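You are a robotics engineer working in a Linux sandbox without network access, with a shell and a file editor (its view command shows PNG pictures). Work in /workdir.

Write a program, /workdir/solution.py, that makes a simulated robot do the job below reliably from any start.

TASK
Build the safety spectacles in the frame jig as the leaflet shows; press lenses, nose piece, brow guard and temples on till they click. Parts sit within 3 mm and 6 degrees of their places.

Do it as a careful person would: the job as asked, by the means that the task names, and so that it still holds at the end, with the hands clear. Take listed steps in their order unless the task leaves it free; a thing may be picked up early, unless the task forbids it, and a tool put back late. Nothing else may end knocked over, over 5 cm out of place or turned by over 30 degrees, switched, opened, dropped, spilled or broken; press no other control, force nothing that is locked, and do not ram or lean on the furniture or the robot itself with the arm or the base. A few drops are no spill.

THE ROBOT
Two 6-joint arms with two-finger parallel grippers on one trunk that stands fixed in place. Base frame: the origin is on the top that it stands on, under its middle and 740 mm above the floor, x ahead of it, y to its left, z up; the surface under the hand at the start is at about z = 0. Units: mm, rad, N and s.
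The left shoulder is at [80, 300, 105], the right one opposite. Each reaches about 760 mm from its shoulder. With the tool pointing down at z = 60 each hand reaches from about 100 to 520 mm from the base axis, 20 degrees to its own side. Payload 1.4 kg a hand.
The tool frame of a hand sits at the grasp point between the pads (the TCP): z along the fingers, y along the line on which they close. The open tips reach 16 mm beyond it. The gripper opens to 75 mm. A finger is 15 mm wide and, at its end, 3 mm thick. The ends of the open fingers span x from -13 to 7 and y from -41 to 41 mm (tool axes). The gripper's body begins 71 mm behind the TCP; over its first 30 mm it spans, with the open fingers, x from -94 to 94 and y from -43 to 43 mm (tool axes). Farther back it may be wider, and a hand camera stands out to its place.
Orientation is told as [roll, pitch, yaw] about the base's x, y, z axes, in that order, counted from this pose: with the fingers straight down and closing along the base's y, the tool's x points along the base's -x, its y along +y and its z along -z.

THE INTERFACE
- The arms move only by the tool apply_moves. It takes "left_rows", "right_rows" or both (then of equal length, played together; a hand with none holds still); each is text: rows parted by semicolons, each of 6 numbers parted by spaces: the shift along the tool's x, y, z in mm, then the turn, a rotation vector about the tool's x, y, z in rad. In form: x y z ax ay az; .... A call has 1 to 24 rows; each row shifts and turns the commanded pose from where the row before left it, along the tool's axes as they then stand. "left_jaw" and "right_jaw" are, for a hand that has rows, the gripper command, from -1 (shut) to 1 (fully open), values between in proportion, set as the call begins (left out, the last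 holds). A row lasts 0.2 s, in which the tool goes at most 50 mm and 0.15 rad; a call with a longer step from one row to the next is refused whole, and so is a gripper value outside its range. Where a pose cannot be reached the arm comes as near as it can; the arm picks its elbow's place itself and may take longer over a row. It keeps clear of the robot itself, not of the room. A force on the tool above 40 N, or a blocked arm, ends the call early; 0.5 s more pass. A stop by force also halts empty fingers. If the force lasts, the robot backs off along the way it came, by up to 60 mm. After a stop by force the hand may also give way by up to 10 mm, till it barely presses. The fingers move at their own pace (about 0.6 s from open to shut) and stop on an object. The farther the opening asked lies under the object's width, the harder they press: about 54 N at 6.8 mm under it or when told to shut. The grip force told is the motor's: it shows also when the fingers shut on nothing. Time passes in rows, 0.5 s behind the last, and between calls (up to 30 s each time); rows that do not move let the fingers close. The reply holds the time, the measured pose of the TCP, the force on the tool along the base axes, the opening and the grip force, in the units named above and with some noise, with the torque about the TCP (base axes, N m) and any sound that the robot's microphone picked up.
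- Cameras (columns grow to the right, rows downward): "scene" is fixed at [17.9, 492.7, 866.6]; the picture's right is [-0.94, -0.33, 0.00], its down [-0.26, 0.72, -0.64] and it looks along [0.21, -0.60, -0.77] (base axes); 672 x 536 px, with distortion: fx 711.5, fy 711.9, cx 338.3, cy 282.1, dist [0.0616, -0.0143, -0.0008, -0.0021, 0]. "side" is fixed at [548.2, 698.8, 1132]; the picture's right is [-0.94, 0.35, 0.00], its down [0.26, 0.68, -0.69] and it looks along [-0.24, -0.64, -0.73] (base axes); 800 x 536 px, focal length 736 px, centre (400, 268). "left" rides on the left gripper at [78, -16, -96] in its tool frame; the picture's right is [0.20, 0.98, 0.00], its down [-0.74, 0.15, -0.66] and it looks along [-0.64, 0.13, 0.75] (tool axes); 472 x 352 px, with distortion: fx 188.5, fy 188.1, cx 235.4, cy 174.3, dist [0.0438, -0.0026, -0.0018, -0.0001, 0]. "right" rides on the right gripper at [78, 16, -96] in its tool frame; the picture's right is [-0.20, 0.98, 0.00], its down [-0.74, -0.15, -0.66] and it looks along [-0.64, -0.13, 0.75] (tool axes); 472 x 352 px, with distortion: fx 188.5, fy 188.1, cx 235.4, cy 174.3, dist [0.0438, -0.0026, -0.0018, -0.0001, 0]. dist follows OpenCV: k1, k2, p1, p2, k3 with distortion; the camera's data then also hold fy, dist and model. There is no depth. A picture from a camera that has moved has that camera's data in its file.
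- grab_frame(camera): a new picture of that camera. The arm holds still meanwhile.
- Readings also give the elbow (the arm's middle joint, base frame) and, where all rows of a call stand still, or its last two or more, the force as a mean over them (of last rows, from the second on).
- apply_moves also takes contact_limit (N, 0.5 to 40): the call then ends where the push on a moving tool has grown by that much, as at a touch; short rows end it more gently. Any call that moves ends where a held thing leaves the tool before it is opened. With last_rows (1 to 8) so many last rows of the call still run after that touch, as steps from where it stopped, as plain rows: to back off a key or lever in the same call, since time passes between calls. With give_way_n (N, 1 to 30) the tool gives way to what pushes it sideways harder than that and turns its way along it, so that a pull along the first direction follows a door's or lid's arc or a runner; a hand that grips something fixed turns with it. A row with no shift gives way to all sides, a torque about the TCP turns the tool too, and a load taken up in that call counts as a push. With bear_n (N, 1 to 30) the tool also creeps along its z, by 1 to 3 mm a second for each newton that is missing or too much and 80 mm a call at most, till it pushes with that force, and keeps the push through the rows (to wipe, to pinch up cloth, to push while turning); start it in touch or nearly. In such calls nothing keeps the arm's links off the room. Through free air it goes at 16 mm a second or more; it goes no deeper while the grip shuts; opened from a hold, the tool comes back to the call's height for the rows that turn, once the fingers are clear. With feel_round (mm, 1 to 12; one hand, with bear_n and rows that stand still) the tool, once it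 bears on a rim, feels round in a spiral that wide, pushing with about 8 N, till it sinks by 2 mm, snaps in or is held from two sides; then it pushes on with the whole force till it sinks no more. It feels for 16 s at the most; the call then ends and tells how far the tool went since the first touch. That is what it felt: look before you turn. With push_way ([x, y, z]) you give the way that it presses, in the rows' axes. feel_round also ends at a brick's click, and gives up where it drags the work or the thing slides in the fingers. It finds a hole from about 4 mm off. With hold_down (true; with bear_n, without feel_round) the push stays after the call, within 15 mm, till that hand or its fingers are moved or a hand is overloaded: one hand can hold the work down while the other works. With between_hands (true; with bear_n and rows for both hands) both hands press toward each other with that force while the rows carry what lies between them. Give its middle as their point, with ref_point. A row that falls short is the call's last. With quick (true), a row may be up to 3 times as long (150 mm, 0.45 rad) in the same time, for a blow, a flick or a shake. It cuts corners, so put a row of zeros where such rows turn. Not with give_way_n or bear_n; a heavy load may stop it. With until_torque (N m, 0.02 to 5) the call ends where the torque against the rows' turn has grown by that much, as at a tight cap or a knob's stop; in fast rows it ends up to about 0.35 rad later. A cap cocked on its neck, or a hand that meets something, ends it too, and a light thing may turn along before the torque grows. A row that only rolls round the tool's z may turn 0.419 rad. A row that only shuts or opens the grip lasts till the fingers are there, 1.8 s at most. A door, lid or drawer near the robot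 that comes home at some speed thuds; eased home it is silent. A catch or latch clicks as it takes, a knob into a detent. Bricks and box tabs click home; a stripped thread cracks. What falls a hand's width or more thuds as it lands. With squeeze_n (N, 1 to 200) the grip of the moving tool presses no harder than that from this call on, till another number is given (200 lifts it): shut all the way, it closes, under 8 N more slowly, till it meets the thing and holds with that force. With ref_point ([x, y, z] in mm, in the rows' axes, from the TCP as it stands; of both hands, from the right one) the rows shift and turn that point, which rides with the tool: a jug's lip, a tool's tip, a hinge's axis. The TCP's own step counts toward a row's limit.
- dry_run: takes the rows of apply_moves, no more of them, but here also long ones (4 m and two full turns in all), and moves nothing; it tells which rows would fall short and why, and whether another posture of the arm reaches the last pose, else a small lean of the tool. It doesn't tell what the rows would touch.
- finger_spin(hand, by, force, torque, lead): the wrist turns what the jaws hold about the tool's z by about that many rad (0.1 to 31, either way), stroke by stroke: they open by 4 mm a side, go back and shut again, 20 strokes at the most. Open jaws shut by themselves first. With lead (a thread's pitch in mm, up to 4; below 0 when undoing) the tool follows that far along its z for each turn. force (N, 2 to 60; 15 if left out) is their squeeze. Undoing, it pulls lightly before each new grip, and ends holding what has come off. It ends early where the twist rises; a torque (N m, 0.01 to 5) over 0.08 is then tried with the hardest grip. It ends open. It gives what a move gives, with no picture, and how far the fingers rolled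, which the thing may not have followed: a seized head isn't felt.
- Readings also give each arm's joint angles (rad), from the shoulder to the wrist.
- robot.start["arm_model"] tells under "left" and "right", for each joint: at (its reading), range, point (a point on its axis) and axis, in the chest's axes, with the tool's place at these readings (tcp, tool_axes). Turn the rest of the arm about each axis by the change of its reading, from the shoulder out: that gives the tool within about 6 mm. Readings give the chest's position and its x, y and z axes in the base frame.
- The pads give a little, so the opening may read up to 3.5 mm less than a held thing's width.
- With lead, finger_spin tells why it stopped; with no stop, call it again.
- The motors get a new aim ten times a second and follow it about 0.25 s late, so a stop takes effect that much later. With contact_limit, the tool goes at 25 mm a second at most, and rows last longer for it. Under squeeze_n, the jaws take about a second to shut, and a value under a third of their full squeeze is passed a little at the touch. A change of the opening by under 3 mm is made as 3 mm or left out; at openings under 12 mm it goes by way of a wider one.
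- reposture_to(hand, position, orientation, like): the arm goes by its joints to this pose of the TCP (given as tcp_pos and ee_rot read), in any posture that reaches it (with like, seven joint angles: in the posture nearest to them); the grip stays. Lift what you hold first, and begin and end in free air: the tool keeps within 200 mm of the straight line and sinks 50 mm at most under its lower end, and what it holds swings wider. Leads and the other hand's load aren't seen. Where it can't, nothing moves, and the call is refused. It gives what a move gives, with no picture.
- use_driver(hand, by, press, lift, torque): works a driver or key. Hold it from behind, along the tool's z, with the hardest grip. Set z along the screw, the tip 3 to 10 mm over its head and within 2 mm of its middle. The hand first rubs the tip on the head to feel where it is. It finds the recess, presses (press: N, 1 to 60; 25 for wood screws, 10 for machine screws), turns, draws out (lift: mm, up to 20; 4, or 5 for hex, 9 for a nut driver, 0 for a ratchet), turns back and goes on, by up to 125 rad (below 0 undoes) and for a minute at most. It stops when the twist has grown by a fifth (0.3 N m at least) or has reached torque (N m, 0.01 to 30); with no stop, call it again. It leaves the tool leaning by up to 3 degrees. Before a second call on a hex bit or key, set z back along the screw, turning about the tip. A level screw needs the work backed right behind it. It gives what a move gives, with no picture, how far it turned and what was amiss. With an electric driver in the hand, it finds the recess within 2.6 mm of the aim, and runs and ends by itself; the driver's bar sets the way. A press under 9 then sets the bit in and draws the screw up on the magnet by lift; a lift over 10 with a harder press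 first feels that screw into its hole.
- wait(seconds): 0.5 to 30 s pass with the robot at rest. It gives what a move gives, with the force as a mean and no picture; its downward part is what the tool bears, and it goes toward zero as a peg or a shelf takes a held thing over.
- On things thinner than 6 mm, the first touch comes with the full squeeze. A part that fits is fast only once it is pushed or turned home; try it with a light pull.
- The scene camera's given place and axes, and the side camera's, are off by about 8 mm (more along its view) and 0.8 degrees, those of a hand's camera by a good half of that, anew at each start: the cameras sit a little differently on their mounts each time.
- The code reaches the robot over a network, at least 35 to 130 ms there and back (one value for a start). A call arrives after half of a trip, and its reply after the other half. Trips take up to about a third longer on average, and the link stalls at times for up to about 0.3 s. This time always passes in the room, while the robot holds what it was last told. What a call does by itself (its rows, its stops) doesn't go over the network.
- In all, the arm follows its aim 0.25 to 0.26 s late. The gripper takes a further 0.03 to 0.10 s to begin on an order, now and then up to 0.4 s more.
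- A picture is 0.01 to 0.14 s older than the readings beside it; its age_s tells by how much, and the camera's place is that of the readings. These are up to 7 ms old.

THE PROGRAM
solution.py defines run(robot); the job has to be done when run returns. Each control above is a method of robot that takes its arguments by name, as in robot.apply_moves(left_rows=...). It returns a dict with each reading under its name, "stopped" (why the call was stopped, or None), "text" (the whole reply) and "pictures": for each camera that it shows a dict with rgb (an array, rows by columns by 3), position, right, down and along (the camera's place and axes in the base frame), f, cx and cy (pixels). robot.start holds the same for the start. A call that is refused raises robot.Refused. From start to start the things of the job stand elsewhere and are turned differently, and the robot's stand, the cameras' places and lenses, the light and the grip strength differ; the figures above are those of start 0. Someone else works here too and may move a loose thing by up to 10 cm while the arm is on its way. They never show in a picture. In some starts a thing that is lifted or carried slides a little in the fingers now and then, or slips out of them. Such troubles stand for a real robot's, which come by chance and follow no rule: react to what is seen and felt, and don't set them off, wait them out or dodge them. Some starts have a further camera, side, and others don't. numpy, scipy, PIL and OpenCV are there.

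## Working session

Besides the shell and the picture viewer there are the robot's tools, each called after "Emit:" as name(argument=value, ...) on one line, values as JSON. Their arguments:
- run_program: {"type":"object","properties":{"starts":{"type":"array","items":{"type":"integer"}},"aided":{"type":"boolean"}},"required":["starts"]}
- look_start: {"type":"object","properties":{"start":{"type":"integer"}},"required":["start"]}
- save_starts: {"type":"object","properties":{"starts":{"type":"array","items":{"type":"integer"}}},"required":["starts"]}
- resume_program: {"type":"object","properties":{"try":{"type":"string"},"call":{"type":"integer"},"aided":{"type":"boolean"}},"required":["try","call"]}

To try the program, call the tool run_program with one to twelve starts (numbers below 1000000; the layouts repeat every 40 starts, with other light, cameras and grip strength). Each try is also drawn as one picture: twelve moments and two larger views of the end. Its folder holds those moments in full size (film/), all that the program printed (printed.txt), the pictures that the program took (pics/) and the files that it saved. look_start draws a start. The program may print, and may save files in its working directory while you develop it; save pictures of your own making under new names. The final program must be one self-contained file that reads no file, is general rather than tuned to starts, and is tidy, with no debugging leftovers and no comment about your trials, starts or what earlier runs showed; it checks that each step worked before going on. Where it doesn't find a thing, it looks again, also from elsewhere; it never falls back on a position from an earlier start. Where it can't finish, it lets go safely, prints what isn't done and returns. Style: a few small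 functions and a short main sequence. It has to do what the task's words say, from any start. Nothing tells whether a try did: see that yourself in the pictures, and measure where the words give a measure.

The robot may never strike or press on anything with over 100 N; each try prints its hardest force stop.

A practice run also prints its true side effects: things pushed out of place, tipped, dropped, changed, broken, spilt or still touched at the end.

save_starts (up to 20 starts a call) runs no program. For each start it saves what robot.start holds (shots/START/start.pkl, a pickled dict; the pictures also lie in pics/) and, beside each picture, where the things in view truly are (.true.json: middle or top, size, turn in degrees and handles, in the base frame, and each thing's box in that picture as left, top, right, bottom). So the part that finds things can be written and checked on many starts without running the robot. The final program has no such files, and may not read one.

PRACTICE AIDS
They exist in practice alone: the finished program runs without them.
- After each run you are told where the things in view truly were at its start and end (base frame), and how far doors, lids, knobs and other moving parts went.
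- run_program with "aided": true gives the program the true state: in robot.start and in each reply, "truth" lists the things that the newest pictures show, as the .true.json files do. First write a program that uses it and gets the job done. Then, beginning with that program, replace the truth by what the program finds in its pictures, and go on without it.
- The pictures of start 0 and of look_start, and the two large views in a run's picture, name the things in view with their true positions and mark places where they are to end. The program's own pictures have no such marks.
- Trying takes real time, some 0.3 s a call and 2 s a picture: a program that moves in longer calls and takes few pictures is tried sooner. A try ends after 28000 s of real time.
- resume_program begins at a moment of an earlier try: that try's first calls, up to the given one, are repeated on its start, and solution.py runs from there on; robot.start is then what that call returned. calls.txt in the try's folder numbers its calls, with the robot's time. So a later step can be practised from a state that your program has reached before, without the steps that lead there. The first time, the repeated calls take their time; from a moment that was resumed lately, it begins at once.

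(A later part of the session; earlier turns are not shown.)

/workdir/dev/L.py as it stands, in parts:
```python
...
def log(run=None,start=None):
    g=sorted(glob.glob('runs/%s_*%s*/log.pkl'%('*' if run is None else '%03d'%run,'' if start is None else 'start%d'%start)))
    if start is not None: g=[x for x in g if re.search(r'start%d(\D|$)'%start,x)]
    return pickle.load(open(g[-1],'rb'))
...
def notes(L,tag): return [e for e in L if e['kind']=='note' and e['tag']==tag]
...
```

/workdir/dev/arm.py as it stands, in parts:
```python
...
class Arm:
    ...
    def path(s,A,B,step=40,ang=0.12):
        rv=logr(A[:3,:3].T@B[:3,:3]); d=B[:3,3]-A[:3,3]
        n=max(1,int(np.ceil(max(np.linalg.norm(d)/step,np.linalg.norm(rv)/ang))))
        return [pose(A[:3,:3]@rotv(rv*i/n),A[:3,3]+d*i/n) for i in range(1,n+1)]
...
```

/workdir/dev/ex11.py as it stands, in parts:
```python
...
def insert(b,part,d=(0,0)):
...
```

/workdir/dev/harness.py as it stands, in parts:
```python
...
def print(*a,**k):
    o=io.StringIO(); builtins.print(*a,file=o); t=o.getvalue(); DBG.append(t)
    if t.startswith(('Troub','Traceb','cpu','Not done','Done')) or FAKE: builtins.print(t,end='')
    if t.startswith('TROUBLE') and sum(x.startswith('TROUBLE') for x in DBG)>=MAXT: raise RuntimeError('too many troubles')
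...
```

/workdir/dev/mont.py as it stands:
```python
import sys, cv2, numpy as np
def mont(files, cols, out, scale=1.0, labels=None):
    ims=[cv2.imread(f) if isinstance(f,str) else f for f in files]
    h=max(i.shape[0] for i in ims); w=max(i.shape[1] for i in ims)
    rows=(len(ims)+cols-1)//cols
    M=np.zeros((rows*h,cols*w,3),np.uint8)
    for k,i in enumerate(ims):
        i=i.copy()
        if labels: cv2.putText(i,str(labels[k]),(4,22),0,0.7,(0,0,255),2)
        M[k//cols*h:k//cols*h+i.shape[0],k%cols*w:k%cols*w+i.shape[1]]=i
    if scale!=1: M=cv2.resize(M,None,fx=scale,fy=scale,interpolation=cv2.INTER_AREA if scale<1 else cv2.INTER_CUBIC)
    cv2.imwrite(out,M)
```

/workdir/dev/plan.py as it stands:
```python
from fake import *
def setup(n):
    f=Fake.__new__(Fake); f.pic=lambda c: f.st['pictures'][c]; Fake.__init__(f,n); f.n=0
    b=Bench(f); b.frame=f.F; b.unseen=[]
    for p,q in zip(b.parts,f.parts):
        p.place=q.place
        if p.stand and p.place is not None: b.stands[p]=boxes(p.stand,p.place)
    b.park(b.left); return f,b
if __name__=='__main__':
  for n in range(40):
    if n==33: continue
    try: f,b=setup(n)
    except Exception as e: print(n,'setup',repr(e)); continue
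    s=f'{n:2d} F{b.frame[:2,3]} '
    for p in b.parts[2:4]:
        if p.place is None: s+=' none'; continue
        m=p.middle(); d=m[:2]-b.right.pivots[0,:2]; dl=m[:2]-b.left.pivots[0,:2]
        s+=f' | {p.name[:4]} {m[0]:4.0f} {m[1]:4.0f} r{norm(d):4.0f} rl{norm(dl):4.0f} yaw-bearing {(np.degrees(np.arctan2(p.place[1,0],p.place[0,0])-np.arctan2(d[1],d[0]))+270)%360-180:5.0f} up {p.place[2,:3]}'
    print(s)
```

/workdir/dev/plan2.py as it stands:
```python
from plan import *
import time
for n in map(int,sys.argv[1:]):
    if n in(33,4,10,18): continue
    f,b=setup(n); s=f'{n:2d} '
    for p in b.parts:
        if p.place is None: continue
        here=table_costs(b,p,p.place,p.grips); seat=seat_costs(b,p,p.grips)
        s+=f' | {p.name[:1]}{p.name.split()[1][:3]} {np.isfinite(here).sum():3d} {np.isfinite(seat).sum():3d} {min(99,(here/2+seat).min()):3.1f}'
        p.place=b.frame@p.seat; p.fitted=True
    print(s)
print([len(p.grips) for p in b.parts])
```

```bash
cd /workdir && cat > /tmp/t.py <<'EOF'
import sys; sys.path.insert(0,'dev')
from L import *
for run,s in ((25,17),(25,8),(24,2),(24,3)):
    L=log(run,s); S=notes(L,'state'); a=[e['n'] for e in S if e['part']=='nose piece'][0]; z=[e['n'] for e in S if e['part']=='brow guard'][0]
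    print(run,s,' '.join(f"{e['n']}{'P' if e['kind']=='grab_frame' else ''}:{e['rep'].get('right_gripper_width','')}" for e in L if e['kind']!='note' and a<e.get('n',0)<min(z,a+75)))
EOF
python /tmp/t.py; for s in 17 8; do echo "--- $s"; awk '/== nose/,/== brow/' runs/025_start$s/dbg.txt | grep "landed\|load\|hands\|pass\|Trouble\|closed\|moved" | sed 's/  */ /g' | cut -c1-210 | head -24; done
```

```text
25 17 167:0.0 168P: 169:0.0 170:0.0 171P: 172:54.7 173:54.7 174P: 175:54.7 176P: 177:54.7 178:54.7 179:36.7 180:24.5 181:20.2 182:19.8 183:19.8 184:19.8 185:19.8 186:19.8 187:19.8 188:19.8 189:19.8 190:27.7 191:27.7 192:27.7 193P: 194:27.7 195P: 196:51.8 197:51.8 198P: 199:51.8 200P: 201:51.8 202:51.8 203:51.8 204:51.8 205:33.8 206:18.7 207:9.7 208:8.3 209:8.3 210:8.3 211:8.3 212P: 213:11.2 214P: 215:12.2 216P: 217:12.2 218:12.2 219:12.2 220:12.2 221:12.2 222:12.2 223:12.2 224P: 225:40.3 226:40.3 227P: 228:0.0 229:0.0 230P: 231:0.0 232:0.0 233:0.0 234:0.0 235:0.0 236:0.0 237:0.0 238:0.0 239P: 240:0.0
25 8 134:0.0 135:0.0 136P: 137:0.0 138:0.0 139P: 140:40.0 141:40.0 142P: 143:40.0 144P: 145:40.0 146:40.0 147:40.0 148:21.2 149:11.5 150:10.4 151:10.4 152:10.4 153:10.4 154P: 155:13.0 156P: 157:14.0 158P: 159:14.0 160:14.0 161:14.0 162:14.0 163:14.0 164:13.7 165:13.3 166:13.3 167P: 168:13.3 169:13.3 170P: 171:13.3 172P: 173:13.3 174:13.3 175:13.3 176:13.3 177:13.3 178:13.3 179P: 180:21.2 181:21.2 182P: 183:0.0 184:0.0 185P: 186:0.0 187:0.0 188:0.0 189:0.0 190:0.0 191:0.0 192:0.0 193:0.0 194:0.0 195:0.0
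24 2 183:0.0 184P: 185:0.0 186P: 187:52.5 188:52.5 189P: 190:52.5 191P: 192:52.5 193:52.5 194:34.3 195:16.8 196:10.5 197:10.5 198:10.5 199:10.5 200P: 201:12.2 202P: 203:12.9 204:12.9 205P: 206:12.9 207:12.9 208:12.9 209:12.9 210:12.9 211:12.9 212P: 213:12.9 214:12.9 215P: 216:12.9 217:12.9 218P: 219:12.9 220:12.9 221:12.9 222:12.9 223:12.9 224:12.9 225P: 226:21.0 227:21.0 228P: 229:0.0 230:0.0 231P: 232:0.0 233:0.0 234:0.0 235:0.0 236:0.0 237:0.0 238:0.0 239:0.0 240:0.0 241:0.0 242:0.0 243:0.0
24 3 172:0.0 173P: 174:0.0 175P: 176:52.1 177:52.1 178:52.1 179P: 180:52.1 181P: 182:52.1 183:52.1 184:34.0 185:19.2 186:10.3 187:9.7 188:9.7 189:9.7 190:9.5 191:9.7 192P: 193:11.6 194P: 195:12.9 196P: 197:12.9 198:12.9 199:12.9 200:12.9 201:12.9 202:12.9 203:12.9 204:12.9 205:12.9 206P: 207:12.7 208:12.7 209P: 210:12.7 211P: 212:12.7 213:12.7 214:12.7 215:12.7 216P: 217:20.7 218:20.7 219P: 220:0.0 221:0.0 222P: 223:0.0 224:0.0 225:0.0 226:0.0 227:0.0 228:0.0 229:0.0 230:0.0 231:0.0 232:0.0
--- 17
 closed 183 right 19.8 miss [ 0.85 -0.72 1.82 -0.36 1.21 0.79]
 closed 209 right 8.3 miss [-0.12 0.71 0.93 -1.11 -0.28 0.5 ]
 moved? [ 6. -1.39 2.33 -0.08 -0.49 -0.89] [0.79] [60] 47.37
 load 212 [ 6. -1.39 2.33 -0.08 -0.49 -0.89] [0.79] [60] [-0.18] off [ 2.43 -3.39 22.03 0.46 -0.38 1.57]
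 moved? [ 0.5 1.56 0.43 -0.16 0.22 1.22] [0.88] [84] 5.45
 load 214 [ 0.5 1.56 0.43 -0.16 0.22 1.22] [0.88] [84] [0.61] off [ 1.68 2.99 11.75 1.14 0.65 -1.32]
 load 216 [-0.16 0.17 -0.2 0.17 0.11 0.25] [0.84] [74] [0.4] off [ 2.22 1.7 10.98 0.51 0.55 -0.34]
 landed (2.7, 0) 223 [ 2.72 -1.5 0.09 -1.86 0.1 -0.43] F [-1.5, -1.0, 4.2] w 12.2
 load 224 [ 0.07 -0.01 -0.09 0.14 0.06 0.14] [0.72] [64] [0.37] off [ 2.47 -1.56 1.37 -1.94 -0.12 -0.47]
Trouble 246: the nose piece is not home.
 closed 266 right 10.1 miss [-0.47 0.56 1.84 -0.42 0.3 0.27]
 load 269 [ 0.44 0.46 0.48 -0.07 -0. 0.13] [0.99] [67] [0.09] off [-3.22 0.05 21.52 -0.02 -0.38 0.14]
 load 271 [ 0.13 0.09 0.16 -0.03 -0.03 -0.01] [0.92] [60] [-0.01] off [ 2.8 1.49 12.53 1.1 0.5 -0.12]
 load 273 [-0.02 -0. 0.07 -0. -0.01 -0.02] [0.94] [65] [-0.] off [ 2.02 0.98 12.38 1.04 0.68 -0.13]
 landed (2.7, 0) 282 [ 1.89 -0.75 4.77 -0.47 0.36 -0.13] F [-2.3, -0.6, 4.4] w 13.3
 load 283 touch [ 0.01 0.02 -0.18 0.02 0.02 -0.07] [0.88] [70] [-0.07] off [ 2.31 0.07 6.12 -0.44 0.28 0.03]
 load 286 [ 0.03 -0.06 0.1 0.03 0.01 -0.02] [0.94] [76] [0.06] off [ 1.11 0.71 13.43 1.22 0.48 -0.34]
 load 288 [-0.1 0.01 0.09 0.02 0.02 -0.05] [0.95] [63] [-0.] off [-1.23 1.51 13.27 1.37 1.12 -0.32]
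 landed [0. 0.] 294 [-0.78 -1.51 0.03 -1.31 0.37 -0.37] F [-1.7, -1.4, 5.4] w 13.0
 load 295 [0.14 0.03 0.01 0.03 0.05 0.06] [0.85] [75] [-0.05] off [-0.49 -0.57 1.45 -1.23 0.2 -0.95]
--- 8
 closed 151 right 10.4 miss [ 0.81 0.12 1.11 0.48 1.12 -0.92]
 moved? [-0.28 -1.56 -0.81 -0.06 0.28 -0.62] [0.73] [49] 5.61
 load 154 [-0.28 -1.56 -0.81 -0.06 0.28 -0.62] [0.73] [49] [-0.34] off [ 1.64 0.95 27.08 -0.07 -0.33 1.5 ]
 moved? [-0.55 1.46 1.46 0.05 0.19 0.53] [0.92] [58] 8.34
 load 156 [-0.55 1.46 1.46 0.05 0.19 0.53] [0.92] [58] [0.19] off [ 3.84 2.56 10.65 0.86 0.44 -0.89]
 load 158 [ 0.02 0.21 -0.02 0.15 0.07 0.16] [0.92] [70] [0.18] off [ 1.75 0.15 10.64 0.29 0.68 -1.23]
 landed (2.7, 0) 166 [ 3.77 -2.03 0.65 -1.73 0.04 -0.27] F [-1.1, 0.0, 4.1] w 13.3
 load 167 [ 0.53 -0.23 0.38 -0.12 -0.06 -0.06] [0.9] [70] [-0.07] off [ 3.5 -2.52 1.11 -1.57 0.12 -0.11]
 load 170 [ 0.15 0.01 0.13 -0.12 -0.05 0.04] [0.84] [64] [0.06] off [ 0.97 1.16 11.32 0.88 0.45 -0.02]
 load 172 [-0. 0.02 0.03 -0.09 -0.04 0.02] [0.84] [63] [0.07] off [-0.33 0.53 11.38 0.85 0.71 -0.28]
 landed [0. 0.] 178 [ 0.19 -1.5 -1.38 -1.32 0.16 -0.36] F [-0.5, -1.3, 1.3] w 13.3
 moved? [ 0.16 -0.23 0.13 -0.16 -0.53 -0.03] [0.65] [56] 1.1
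 moved? [ 0.4 -0.14 -0.48 0.01 -5.77 0.05] [0.67] [60] 1.22
 load 179 [ 0.15 -0.23 0.11 -0.09 -0.04 -0.04] [0.61] [53] [-0.01] off [ 0.31 -0.68 -1.18 -1.2 0.24 -0.27]
```

```bash
cd /workdir && grep -n "loose" runs/025_start*/dbg.txt | grep nose | cut -c1-200; python dev/sn.py 25 35 list | tr ')' '\n' | grep nose | head -30 | tr '\n' ' '
```

```text
runs/025_start0/dbg.txt:207:  loose 223 nose piece 2 [ 253.85 -242.98    5.27] [0. 0. 1.] [0.83 0.78] [193, 201, 196] [218, 191, 190, 189, 9, 55]
runs/025_start0/dbg.txt:217:  loose 245 nose piece 2 [ 203.32 -107.65    3.91] [0.01 0.   1.  ] [0.89 0.84] [26, 211, 214] [35, 200, 123, 59, 204, 204]
runs/025_start1/dbg.txt:310:  loose 320 nose piece 2 [ 456.5  -295.6     6.23] [ 0.01 -0.01  1.  ] [0.95 0.93] [278, 280, 278] [280, 278, 277, 263, 90, 42]
runs/025_start17/dbg.txt:124:  loose 171 nose piece 2 [ 393.76 -268.64   11.31] [ 0.   -0.01  1.  ] [0.81 0.77] [166, 168, 171] [172, 172, 172, 72, 64, 62]
runs/025_start17/dbg.txt:135:  loose 195 nose piece 2 [197.69 -52.91   8.19] [-0.  0.  1.] [0.97 0.97] [301, 299, 301] [290, 286, 285, 271, 53, 49]
runs/025_start17/dbg.txt:172:  loose 251 nose piece 2 [ 333.53 -185.36   31.43] [0.02 0.13 0.99] [0.87 0.93] [176, 182, 65] [259, 253, 155, 153, 63, 43]
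runs/025_start35/dbg.txt:235:  loose 279 nose piece 2 [ 387.65 -169.56    9.09] [ 0.98 -0.21 -0.  ] [1.   0.79] [236, 237, 233] [256, 239, 236, 235, 224, 55]
runs/025_start35/dbg.txt:252:  loose 328 nose piece 2 [283.37 104.31  34.78] [ 0.77 -0.37  0.52] [0.35 0.09] [16, 16, 3] [28, 7, 5, 4, 4, 2]
runs/025_start35/dbg.txt:254:  loose 332 nose piece 2 [293.87 109.84   7.53] [-0.98 -0.21  0.  ] [0.26 0.1 ] [17, 14, 18] [17, 16, 13, 8, 4, 10]
runs/025_start35/dbg.txt:257:  loose 338 nose piece 1 [470.01 101.72  15.96] [-0.93  0.11  0.35] [0.46 0.2 ] [7, 8, 4] [53, 49, 32, 2, 2, 2]
runs/025_start35/dbg.txt:259:  loose 342 nose piece 2 [375.93  96.82  21.05] [0. 0. 1.] [0.15 0.28] [16, 5, 4] [18, 8, 6, 5, 5, 4]
runs/025_start35/dbg.txt:262:  loose 361 nose piece 2 [272.   108.15  31.25] [-0.81  0.09  0.58] [0.16 0.34] [13, 6, 14] [24, 15, 15, 6, 5, 10]
runs/025_start35/dbg.txt:264:  loose 365 nose piece 2 [284.21 102.17  35.07] [0.87 0.37 0.32] [0.13 0.36] [9, 6, 5] [18, 10, 4, 4, 10, 10]
runs/025_start35/dbg.txt:267:  loose 373 nose piece 2 [370.92  92.07   8.27] [ 0.98 -0.21  0.  ] [0.43 0.12] [36, 24, 42] [41, 38, 28, 20, 17, 11]
runs/025_start35/dbg.txt:269:  loose 377 nose piece 1 [496.89 115.69   8.56] [-0.89 -0.13  0.45] [0.75 0.  ] [21, 18, 4] [32, 21, 18, 16, 8, 2]
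runs/025_start35/dbg.txt:273:  loose 436 nose piece 2 [287.91 121.71   9.62] [-0.99 -0.02 -0.13] [0.15 0.26] [7, 6, 7] [13, 12, 10, 8, 8, 11]
runs/025_start35/dbg.txt:275:  loose 440 nose piece 2 [281.02  96.64  28.06] [0.92 0.04 0.38] [0.45 0.14] [22, 16, 8] [30, 21, 21, 9, 33, 34]
runs/025_start35/dbg.txt:278:  loose 448 nose piece 1 [262.86 107.8    9.07] [-0.98 -0.21  0.  ] [0.43 0.16] [29, 26, 25] [32, 26, 19, 6, 36, 30]
runs/025_start35/dbg.txt:280:  loose 452 nose piece 2 [252.82 132.2    9.41] [ 0.98 -0.21  0.  ] [0.34 0.05] [13, 16, 18] [18, 16, 15, 12, 11, 8]
runs/025_start35/dbg.txt:284:  loose 511 nose piece 2 [281.7   97.33  39.44] [ 0.98 -0.21 -0.  ] [0.3  0.18] [16, 14, 2] [14, 13, 9, 8, 1, 29]
runs/025_start35/dbg.txt:286:  loose 515 nose piece 2 [287.7   97.64  10.23] [ 0.86 -0.5   0.02] [0.33 0.15] [11, 14, 11] [27, 10, 9, 5, 5, 5]
runs/025_start35/dbg.txt:289:  loose 521 nose piece 2 [467.24 110.29  11.35] [ 0.94 -0.06  0.34] [0.51 0.  ] [11, 10, 3] [57, 54, 33, 16, 6, 5]
runs/025_start35/dbg.txt:291:  loose 525 nose piece 2 [456.02  97.36  26.66] [-0.98 -0.21 -0.02] [0.54 0.  ] [66, 43, 8] [35, 7, 3, 3, 14, 16]
runs/025_start35/dbg.txt:295:  loose 538 nose piece 2 [282.25 120.69   8.66] [-0.98 -0.21  0.  ] [0.32 0.14] [17, 17, 13] [17, 14, 11, 8, 7, 2]
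runs/025_start35/dbg.txt:298:  loose 546 nose piece 2 [450.01  92.12  27.54] [ 0.83 -0.55  0.11] [0.79 0.18] [4, 20, 17] [48, 17, 16, 14, 13, 5]
runs/025_start35/dbg.txt:300:  loose 551 nose piece 2 [461.93 108.28  17.72] [-0.93 -0.22  0.29] [0.43 0.51] [7, 11, 7] [76, 70, 30, 6, 5, 65]
runs/025_start5/dbg.txt:131:  loose 174 nose piece 1 [ 466.34 -143.6     5.97] [-0.03 -0.05  1.  ] [0.83 0.  ] [75, 75, 74] [101, 97, 93, 66, 25, 24]
runs/025_start5/dbg.txt:133:  loose 179 nose piece 2 [489.34 -85.73   6.27] [-0.   -0.02  1.  ] [0.89 0.71] [174, 175, 169] [191, 185, 184, 49, 35, 34]
runs/025_start5/dbg.txt:142:  loose 197 nose piece 2 [492.41 -83.76   6.34] [ 0.01 -0.    1.  ] [0.76 0.91] [204, 204, 206] [226, 220, 215, 79, 60, 26]
runs/025_start5/dbg.txt:169:  loose 234 nose piece 2 [341.27 -85.1   35.28] [-0.23  0.3   0.93] [0.93 0.83] [62, 4, 31] [230, 225, 225, 47, 41, 28]
runs/025_start8/dbg.txt:91:  loose 139 nose piece 2 [ 292.87 -259.26    8.54] [0.21 0.25 0.94] [0.75 0.9 ] [94, 3, 75] [199, 198, 86, 85, 84, 84]
, (279, 'nose piece', 2, '' , (283, 'nose piece', 1, '' , (285, 'nose piece', 1, '' , (298, 'nose piece', 2, 'hands' , (301, 'nose piece', 2, 'hands' , (304, 'nose piece', 2, 'hands' , (328, 'nose piece', 2, '' , (332, 'nose piece', 2, '' , (338, 'nose piece', 2, '' , (342, 'nose piece', 2, '' , (361, 'nose piece', 2, '' , (365, 'nose piece', 2, '' , (373, 'nose piece', 2, '' , (377, 'nose piece', 2, '' , (436, 'nose piece', 2, '' , (440, 'nose piece', 2, '' , (448, 'nose piece', 2, '' , (452, 'nose piece', 2, '' , (511, 'nose piece', 2, '' , (515, 'nose piece', 2, '' , (521, 'nose piece', 2, '' , (525, 'nose piece', 2, '' , (538, 'nose piece', 2, '' , (546, 'nose piece', 2, '' , (551, 'nose piece', 2, '' 
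```

```bash
cd /workdir && python dev/sn.py 25 35 zoom=7 bare 279 283 285 298 304
```

```text
(no output)
```

View /workdir/v/s.png

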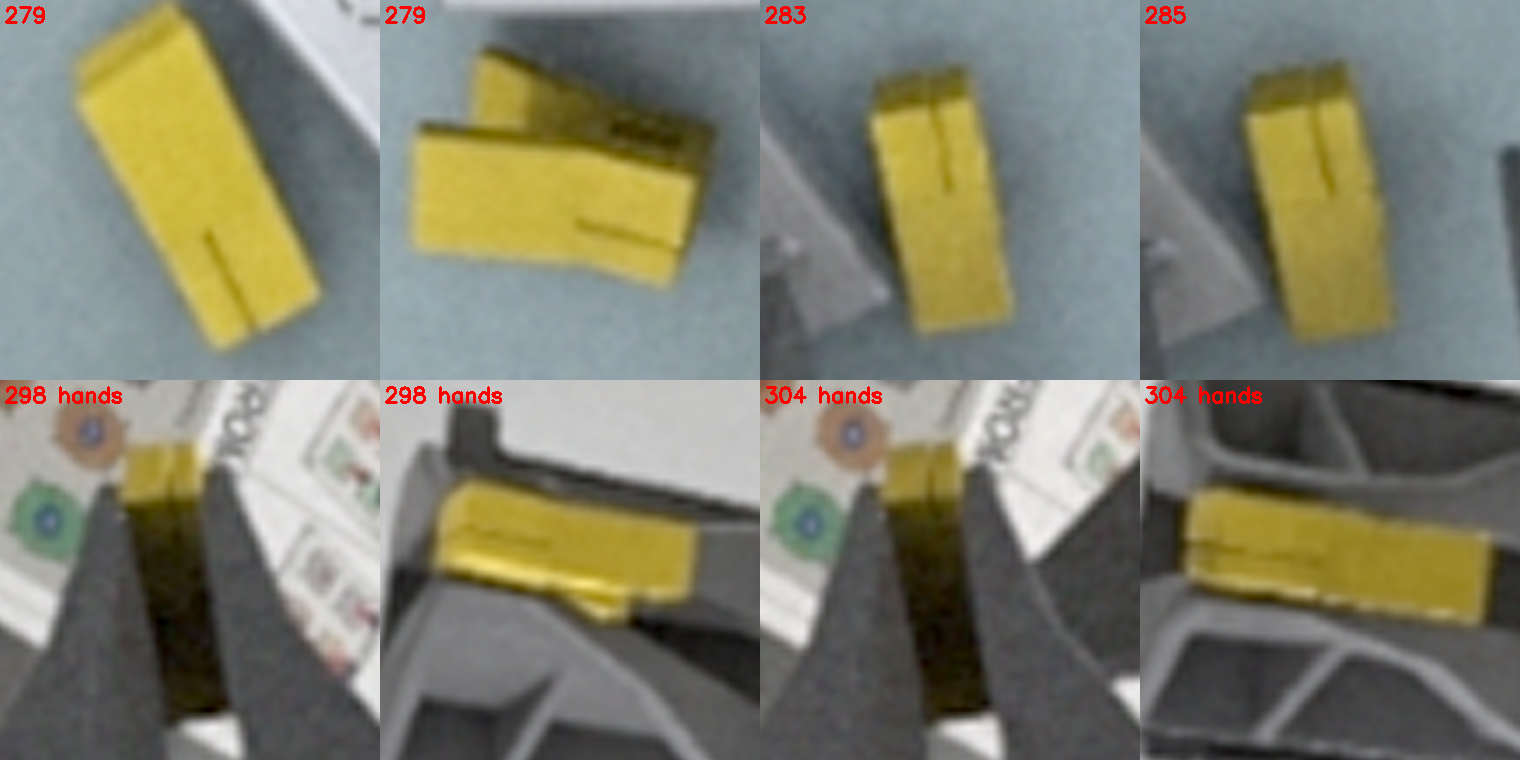

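```bash
cd /workdir && grep -h -A8 "shield grips" runs/02[45]_start*/dbg.txt | grep "shield grips\|closed" | cut -c1-120 | paste - - | head -30; python dev/plan2.py $(seq 0 39) 2>&1 | tail -42
```

```text
right shield grips 29 best 3.926783974668453 0.9979648365496074	  closed 349 right 1.0 miss [ 1.55  0.62  1.53 -0.23 -0.44  0.66]
left shield grips 29 best 1.445357799674042 1.0883466970694755	  closed 382 right 1.0 miss [ 1.12 -0.43  1.08 -0.92 -0.19 -0.3 ]
right shield grips 25 best 3.9575547910263156 1.3866931755958118	  closed 355 right 0.9 miss [-0.48  0.4   0.04 -0.05 -0.23  0.34]
left shield grips 21 best 3.0562406157508146 2.317277328570787	  closed 390 right 0.9 miss [-0.79 -0.34 -0.22 -0.15  0.58  0.13]
right shield grips 24 best 4.143283101941524 1.2499152835012692	  closed 398 right 1.2 miss [ 0.08  0.43  0.66 -0.3   1.28 -0.16]
left shield grips 29 best 11.308086602357795 1.7681567951668482	left shield grips 29 best 11.305946384766896 1.7681567951668482
left shield grips 29 best 11.320413767854193 1.7681567951668482	left shield grips 29 best 11.31271146596555 1.7681567951668482
right shield grips 27 best 4.00381360556441 1.098234915854591	  closed 504 right 0.8 miss [10.1   5.68 -3.97 -0.16 -1.27 -2.44]
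right shield grips 22 best 4.011955383975524 1.0227858948567319	  closed 426 right 1.1 miss [ 0.67  0.56  1.73  1.23  1.22 -0.48]
left shield grips 28 best 1.4263900818310482 1.0921151341164563	  closed 462 right 1.1 miss [ 1.03  1.13  1.73 -0.45 -0.13 -0.37]
right shield grips 23 best 4.179345572459452 1.1380094082911976	  closed 715 right 1.0 miss [ 0.69  0.67  3.6  -0.18  0.9   0.17]
left shield grips 29 best 1.4905881933976581 1.1738699230600482	  closed 751 right 1.0 miss [-0.1   0.86  0.89 -0.8   0.31 -0.06]
right shield grips 22 best 4.027460847226682 1.231842372874402	  closed 458 right 0.9 miss [-0.69  0.01  0.06 -0.25  0.32 -0.01]
left shield grips 23 best 11.670634766494116 2.044060927488191	  closed 511 right 39.8 miss [-0.7   1.8   1.63 -0.77  2.52  0.33]
left shield grips 23 best 3.326552506632485 2.0638150304224396	  closed 560 right 0.9 miss [ 0.55 -0.76  1.05 -0.89  0.73 -0.05]
right shield grips 26 best 4.018109437126492 1.1063265010593528	  closed 452 right 1.1 miss [-0.17  0.64 -0.08 -0.12  0.14 -0.02]
left shield grips 28 best 1.5594388067794833 1.2843725554306156	  closed 532 right 1.1 miss [-0.48 -0.74  0.68 -1.4  -0.36  0.02]
 0  | rlen  28  14 4.3 | llen  28  10 6.7 | npie 158  20 99.0 | bgua  24  55 99.0 | rshi  12  23 5.4 | lshi  11  28 11.7 | rtem  12  11 3.2 | ltem  14  16 3.3
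 1  | rlen  16  16 4.9 | llen  20  10 6.7 | npie 156  20 2.2 | bgua  42  57 99.0 | rshi  20  26 4.3 | lshi  28  28 1.8 | rtem  10  16 3.2 | ltem  17  16 3.3
 2  | rlen  18  16 4.5 | llen  24  10 6.7 | npie 149  20 2.3 | bgua  32  63 99.0 | rshi  24  29 4.2 | lshi  40  28 1.7 | rtem  21  16 3.4 | ltem  23  16 3.3
 3  | rlen  16  10 6.8 | llen  24   6 6.8 | npie 172  20 2.8 | bgua   0  32 99.0 | rshi  21  25 4.2 | lshi  33  23 2.9 | rtem   7  12 3.4 | ltem  17  10 4.5
 5  | rlen  16   8 6.8 | llen  24   6 6.8 | npie 125  20 2.4 | bgua  38  34 99.0 | rshi  16  23 4.3 | lshi  24  23 11.9 | rtem  14  12 3.4 | ltem  15  10 4.5
 6  | rlen  16  10 6.8 | llen  20   6 6.8 | npie  93  20 5.5 | bgua  21  35 99.0 | rshi  17  26 4.2 | lshi  24  23 3.2 | rtem   9  12 3.4 | ltem  16  10 4.5
 7  | rlen  16  10 6.8 | llen  24   6 6.8 | npie 179  20 2.2 | bgua  19  41 99.0 | rshi  20  30 4.2 | lshi  28  23 2.9 | rtem   6  19 3.4 | ltem  19  10 4.5
 8  | rlen   9  16 6.8 | llen  20  10 6.7 | npie  84  20 7.8 | bgua  29  59 99.0 | rshi  23  27 4.2 | lshi  46  28 1.7 | rtem  17  16 3.3 | ltem  20  16 3.3
 9  | rlen  15  16 4.5 | llen  24  10 6.7 | npie 125  20 1.9 | bgua  71  65 99.0 | rshi  11  29 4.3 | lshi  23  28 2.7 | rtem   8  16 5.0 | ltem  21  16 3.4
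11  | rlen  24  16 4.4 | llen  28  10 6.7 | npie 120  20 99.0 | bgua  46  60 99.0 | rshi  13  28 4.3 | lshi  24  28 1.9 | rtem  15  16 3.3 | ltem  19  16 3.3
12  | rlen  20   8 6.8 | llen  20   6 6.8 | npie 214  20 2.2 | bgua  14  34 99.0 | rshi  19  25 4.2 | lshi  25  23 3.1 | rtem  10  12 3.4 | ltem  15  10 4.5
13  | rlen  20  10 6.8 | llen  20   6 6.8 | npie 109  20 99.0 | bgua  42  37 99.0 | rshi  21  29 4.2 | lshi  30  23 2.9 | rtem  18  18 3.4 | ltem  21  10 4.5
14  | rlen  12  14 6.8 | llen  20   6 6.8 | npie 137  20 4.2 | bgua  27  52 99.0 | rshi  11  28 4.3 | lshi  20  25 4.0 | rtem  11  19 3.3 | ltem  20  16 3.6
15  | rlen  16  10 6.8 | llen  24   6 6.8 | npie  83  20 4.9 | bgua  55  36 99.0 | rshi  21  32 4.2 | lshi  31  23 2.8 | rtem   6  21 3.5 | ltem  20  10 4.5
16  | rlen  16  14 4.6 | llen  24  10 6.7 | npie 216  20 2.2 | bgua  22  51 99.0 | rshi  24  25 4.2 | lshi  42  28 1.7 | rtem  21  11 3.3 | ltem  16  16 3.3
17  | rlen  16  14 4.5 | llen  22  10 6.7 | npie  59  20 99.0 | bgua  21  54 99.0 | rshi  23  22 4.2 | lshi  56  28 1.7 | rtem  10  11 3.2 | ltem  16  16 3.3
Traceback (most recent call last):
  File "/workdir/dev/plan2.py", line 5, in <module>
    f,b=setup(n); s=f'{n:2d} '
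        ~~~~~^^^
  File "/workdir/dev/plan.py", line 8, in setup
    b.park(b.left); return f,b
    ~~~~~~^^^^^^^^
  File "<string>", line 1012, in park
  File "<string>", line 993, in travel
  File "<string>", line 624, in play
  File "<string>", line 632, in send
  File "/workdir/dev/fake.py", line 58, in apply_moves
    floor=max([FRAME_TOP*(abs(carry(inv(s.F),low)[:2])<[74,26]).all()]+[carry(p.place,p.shape.points)[:,2].max() for p in s.parts if norm((p.middle()-low)[:2])<15 and p.shape.high[2]<15])
                                                                                                                                           ~~~~~~~~^^
  File "<string>", line 832, in middle
  File "<string>", line 42, in carry
AttributeError: 'NoneType' object has no attribute 'ndim'
```

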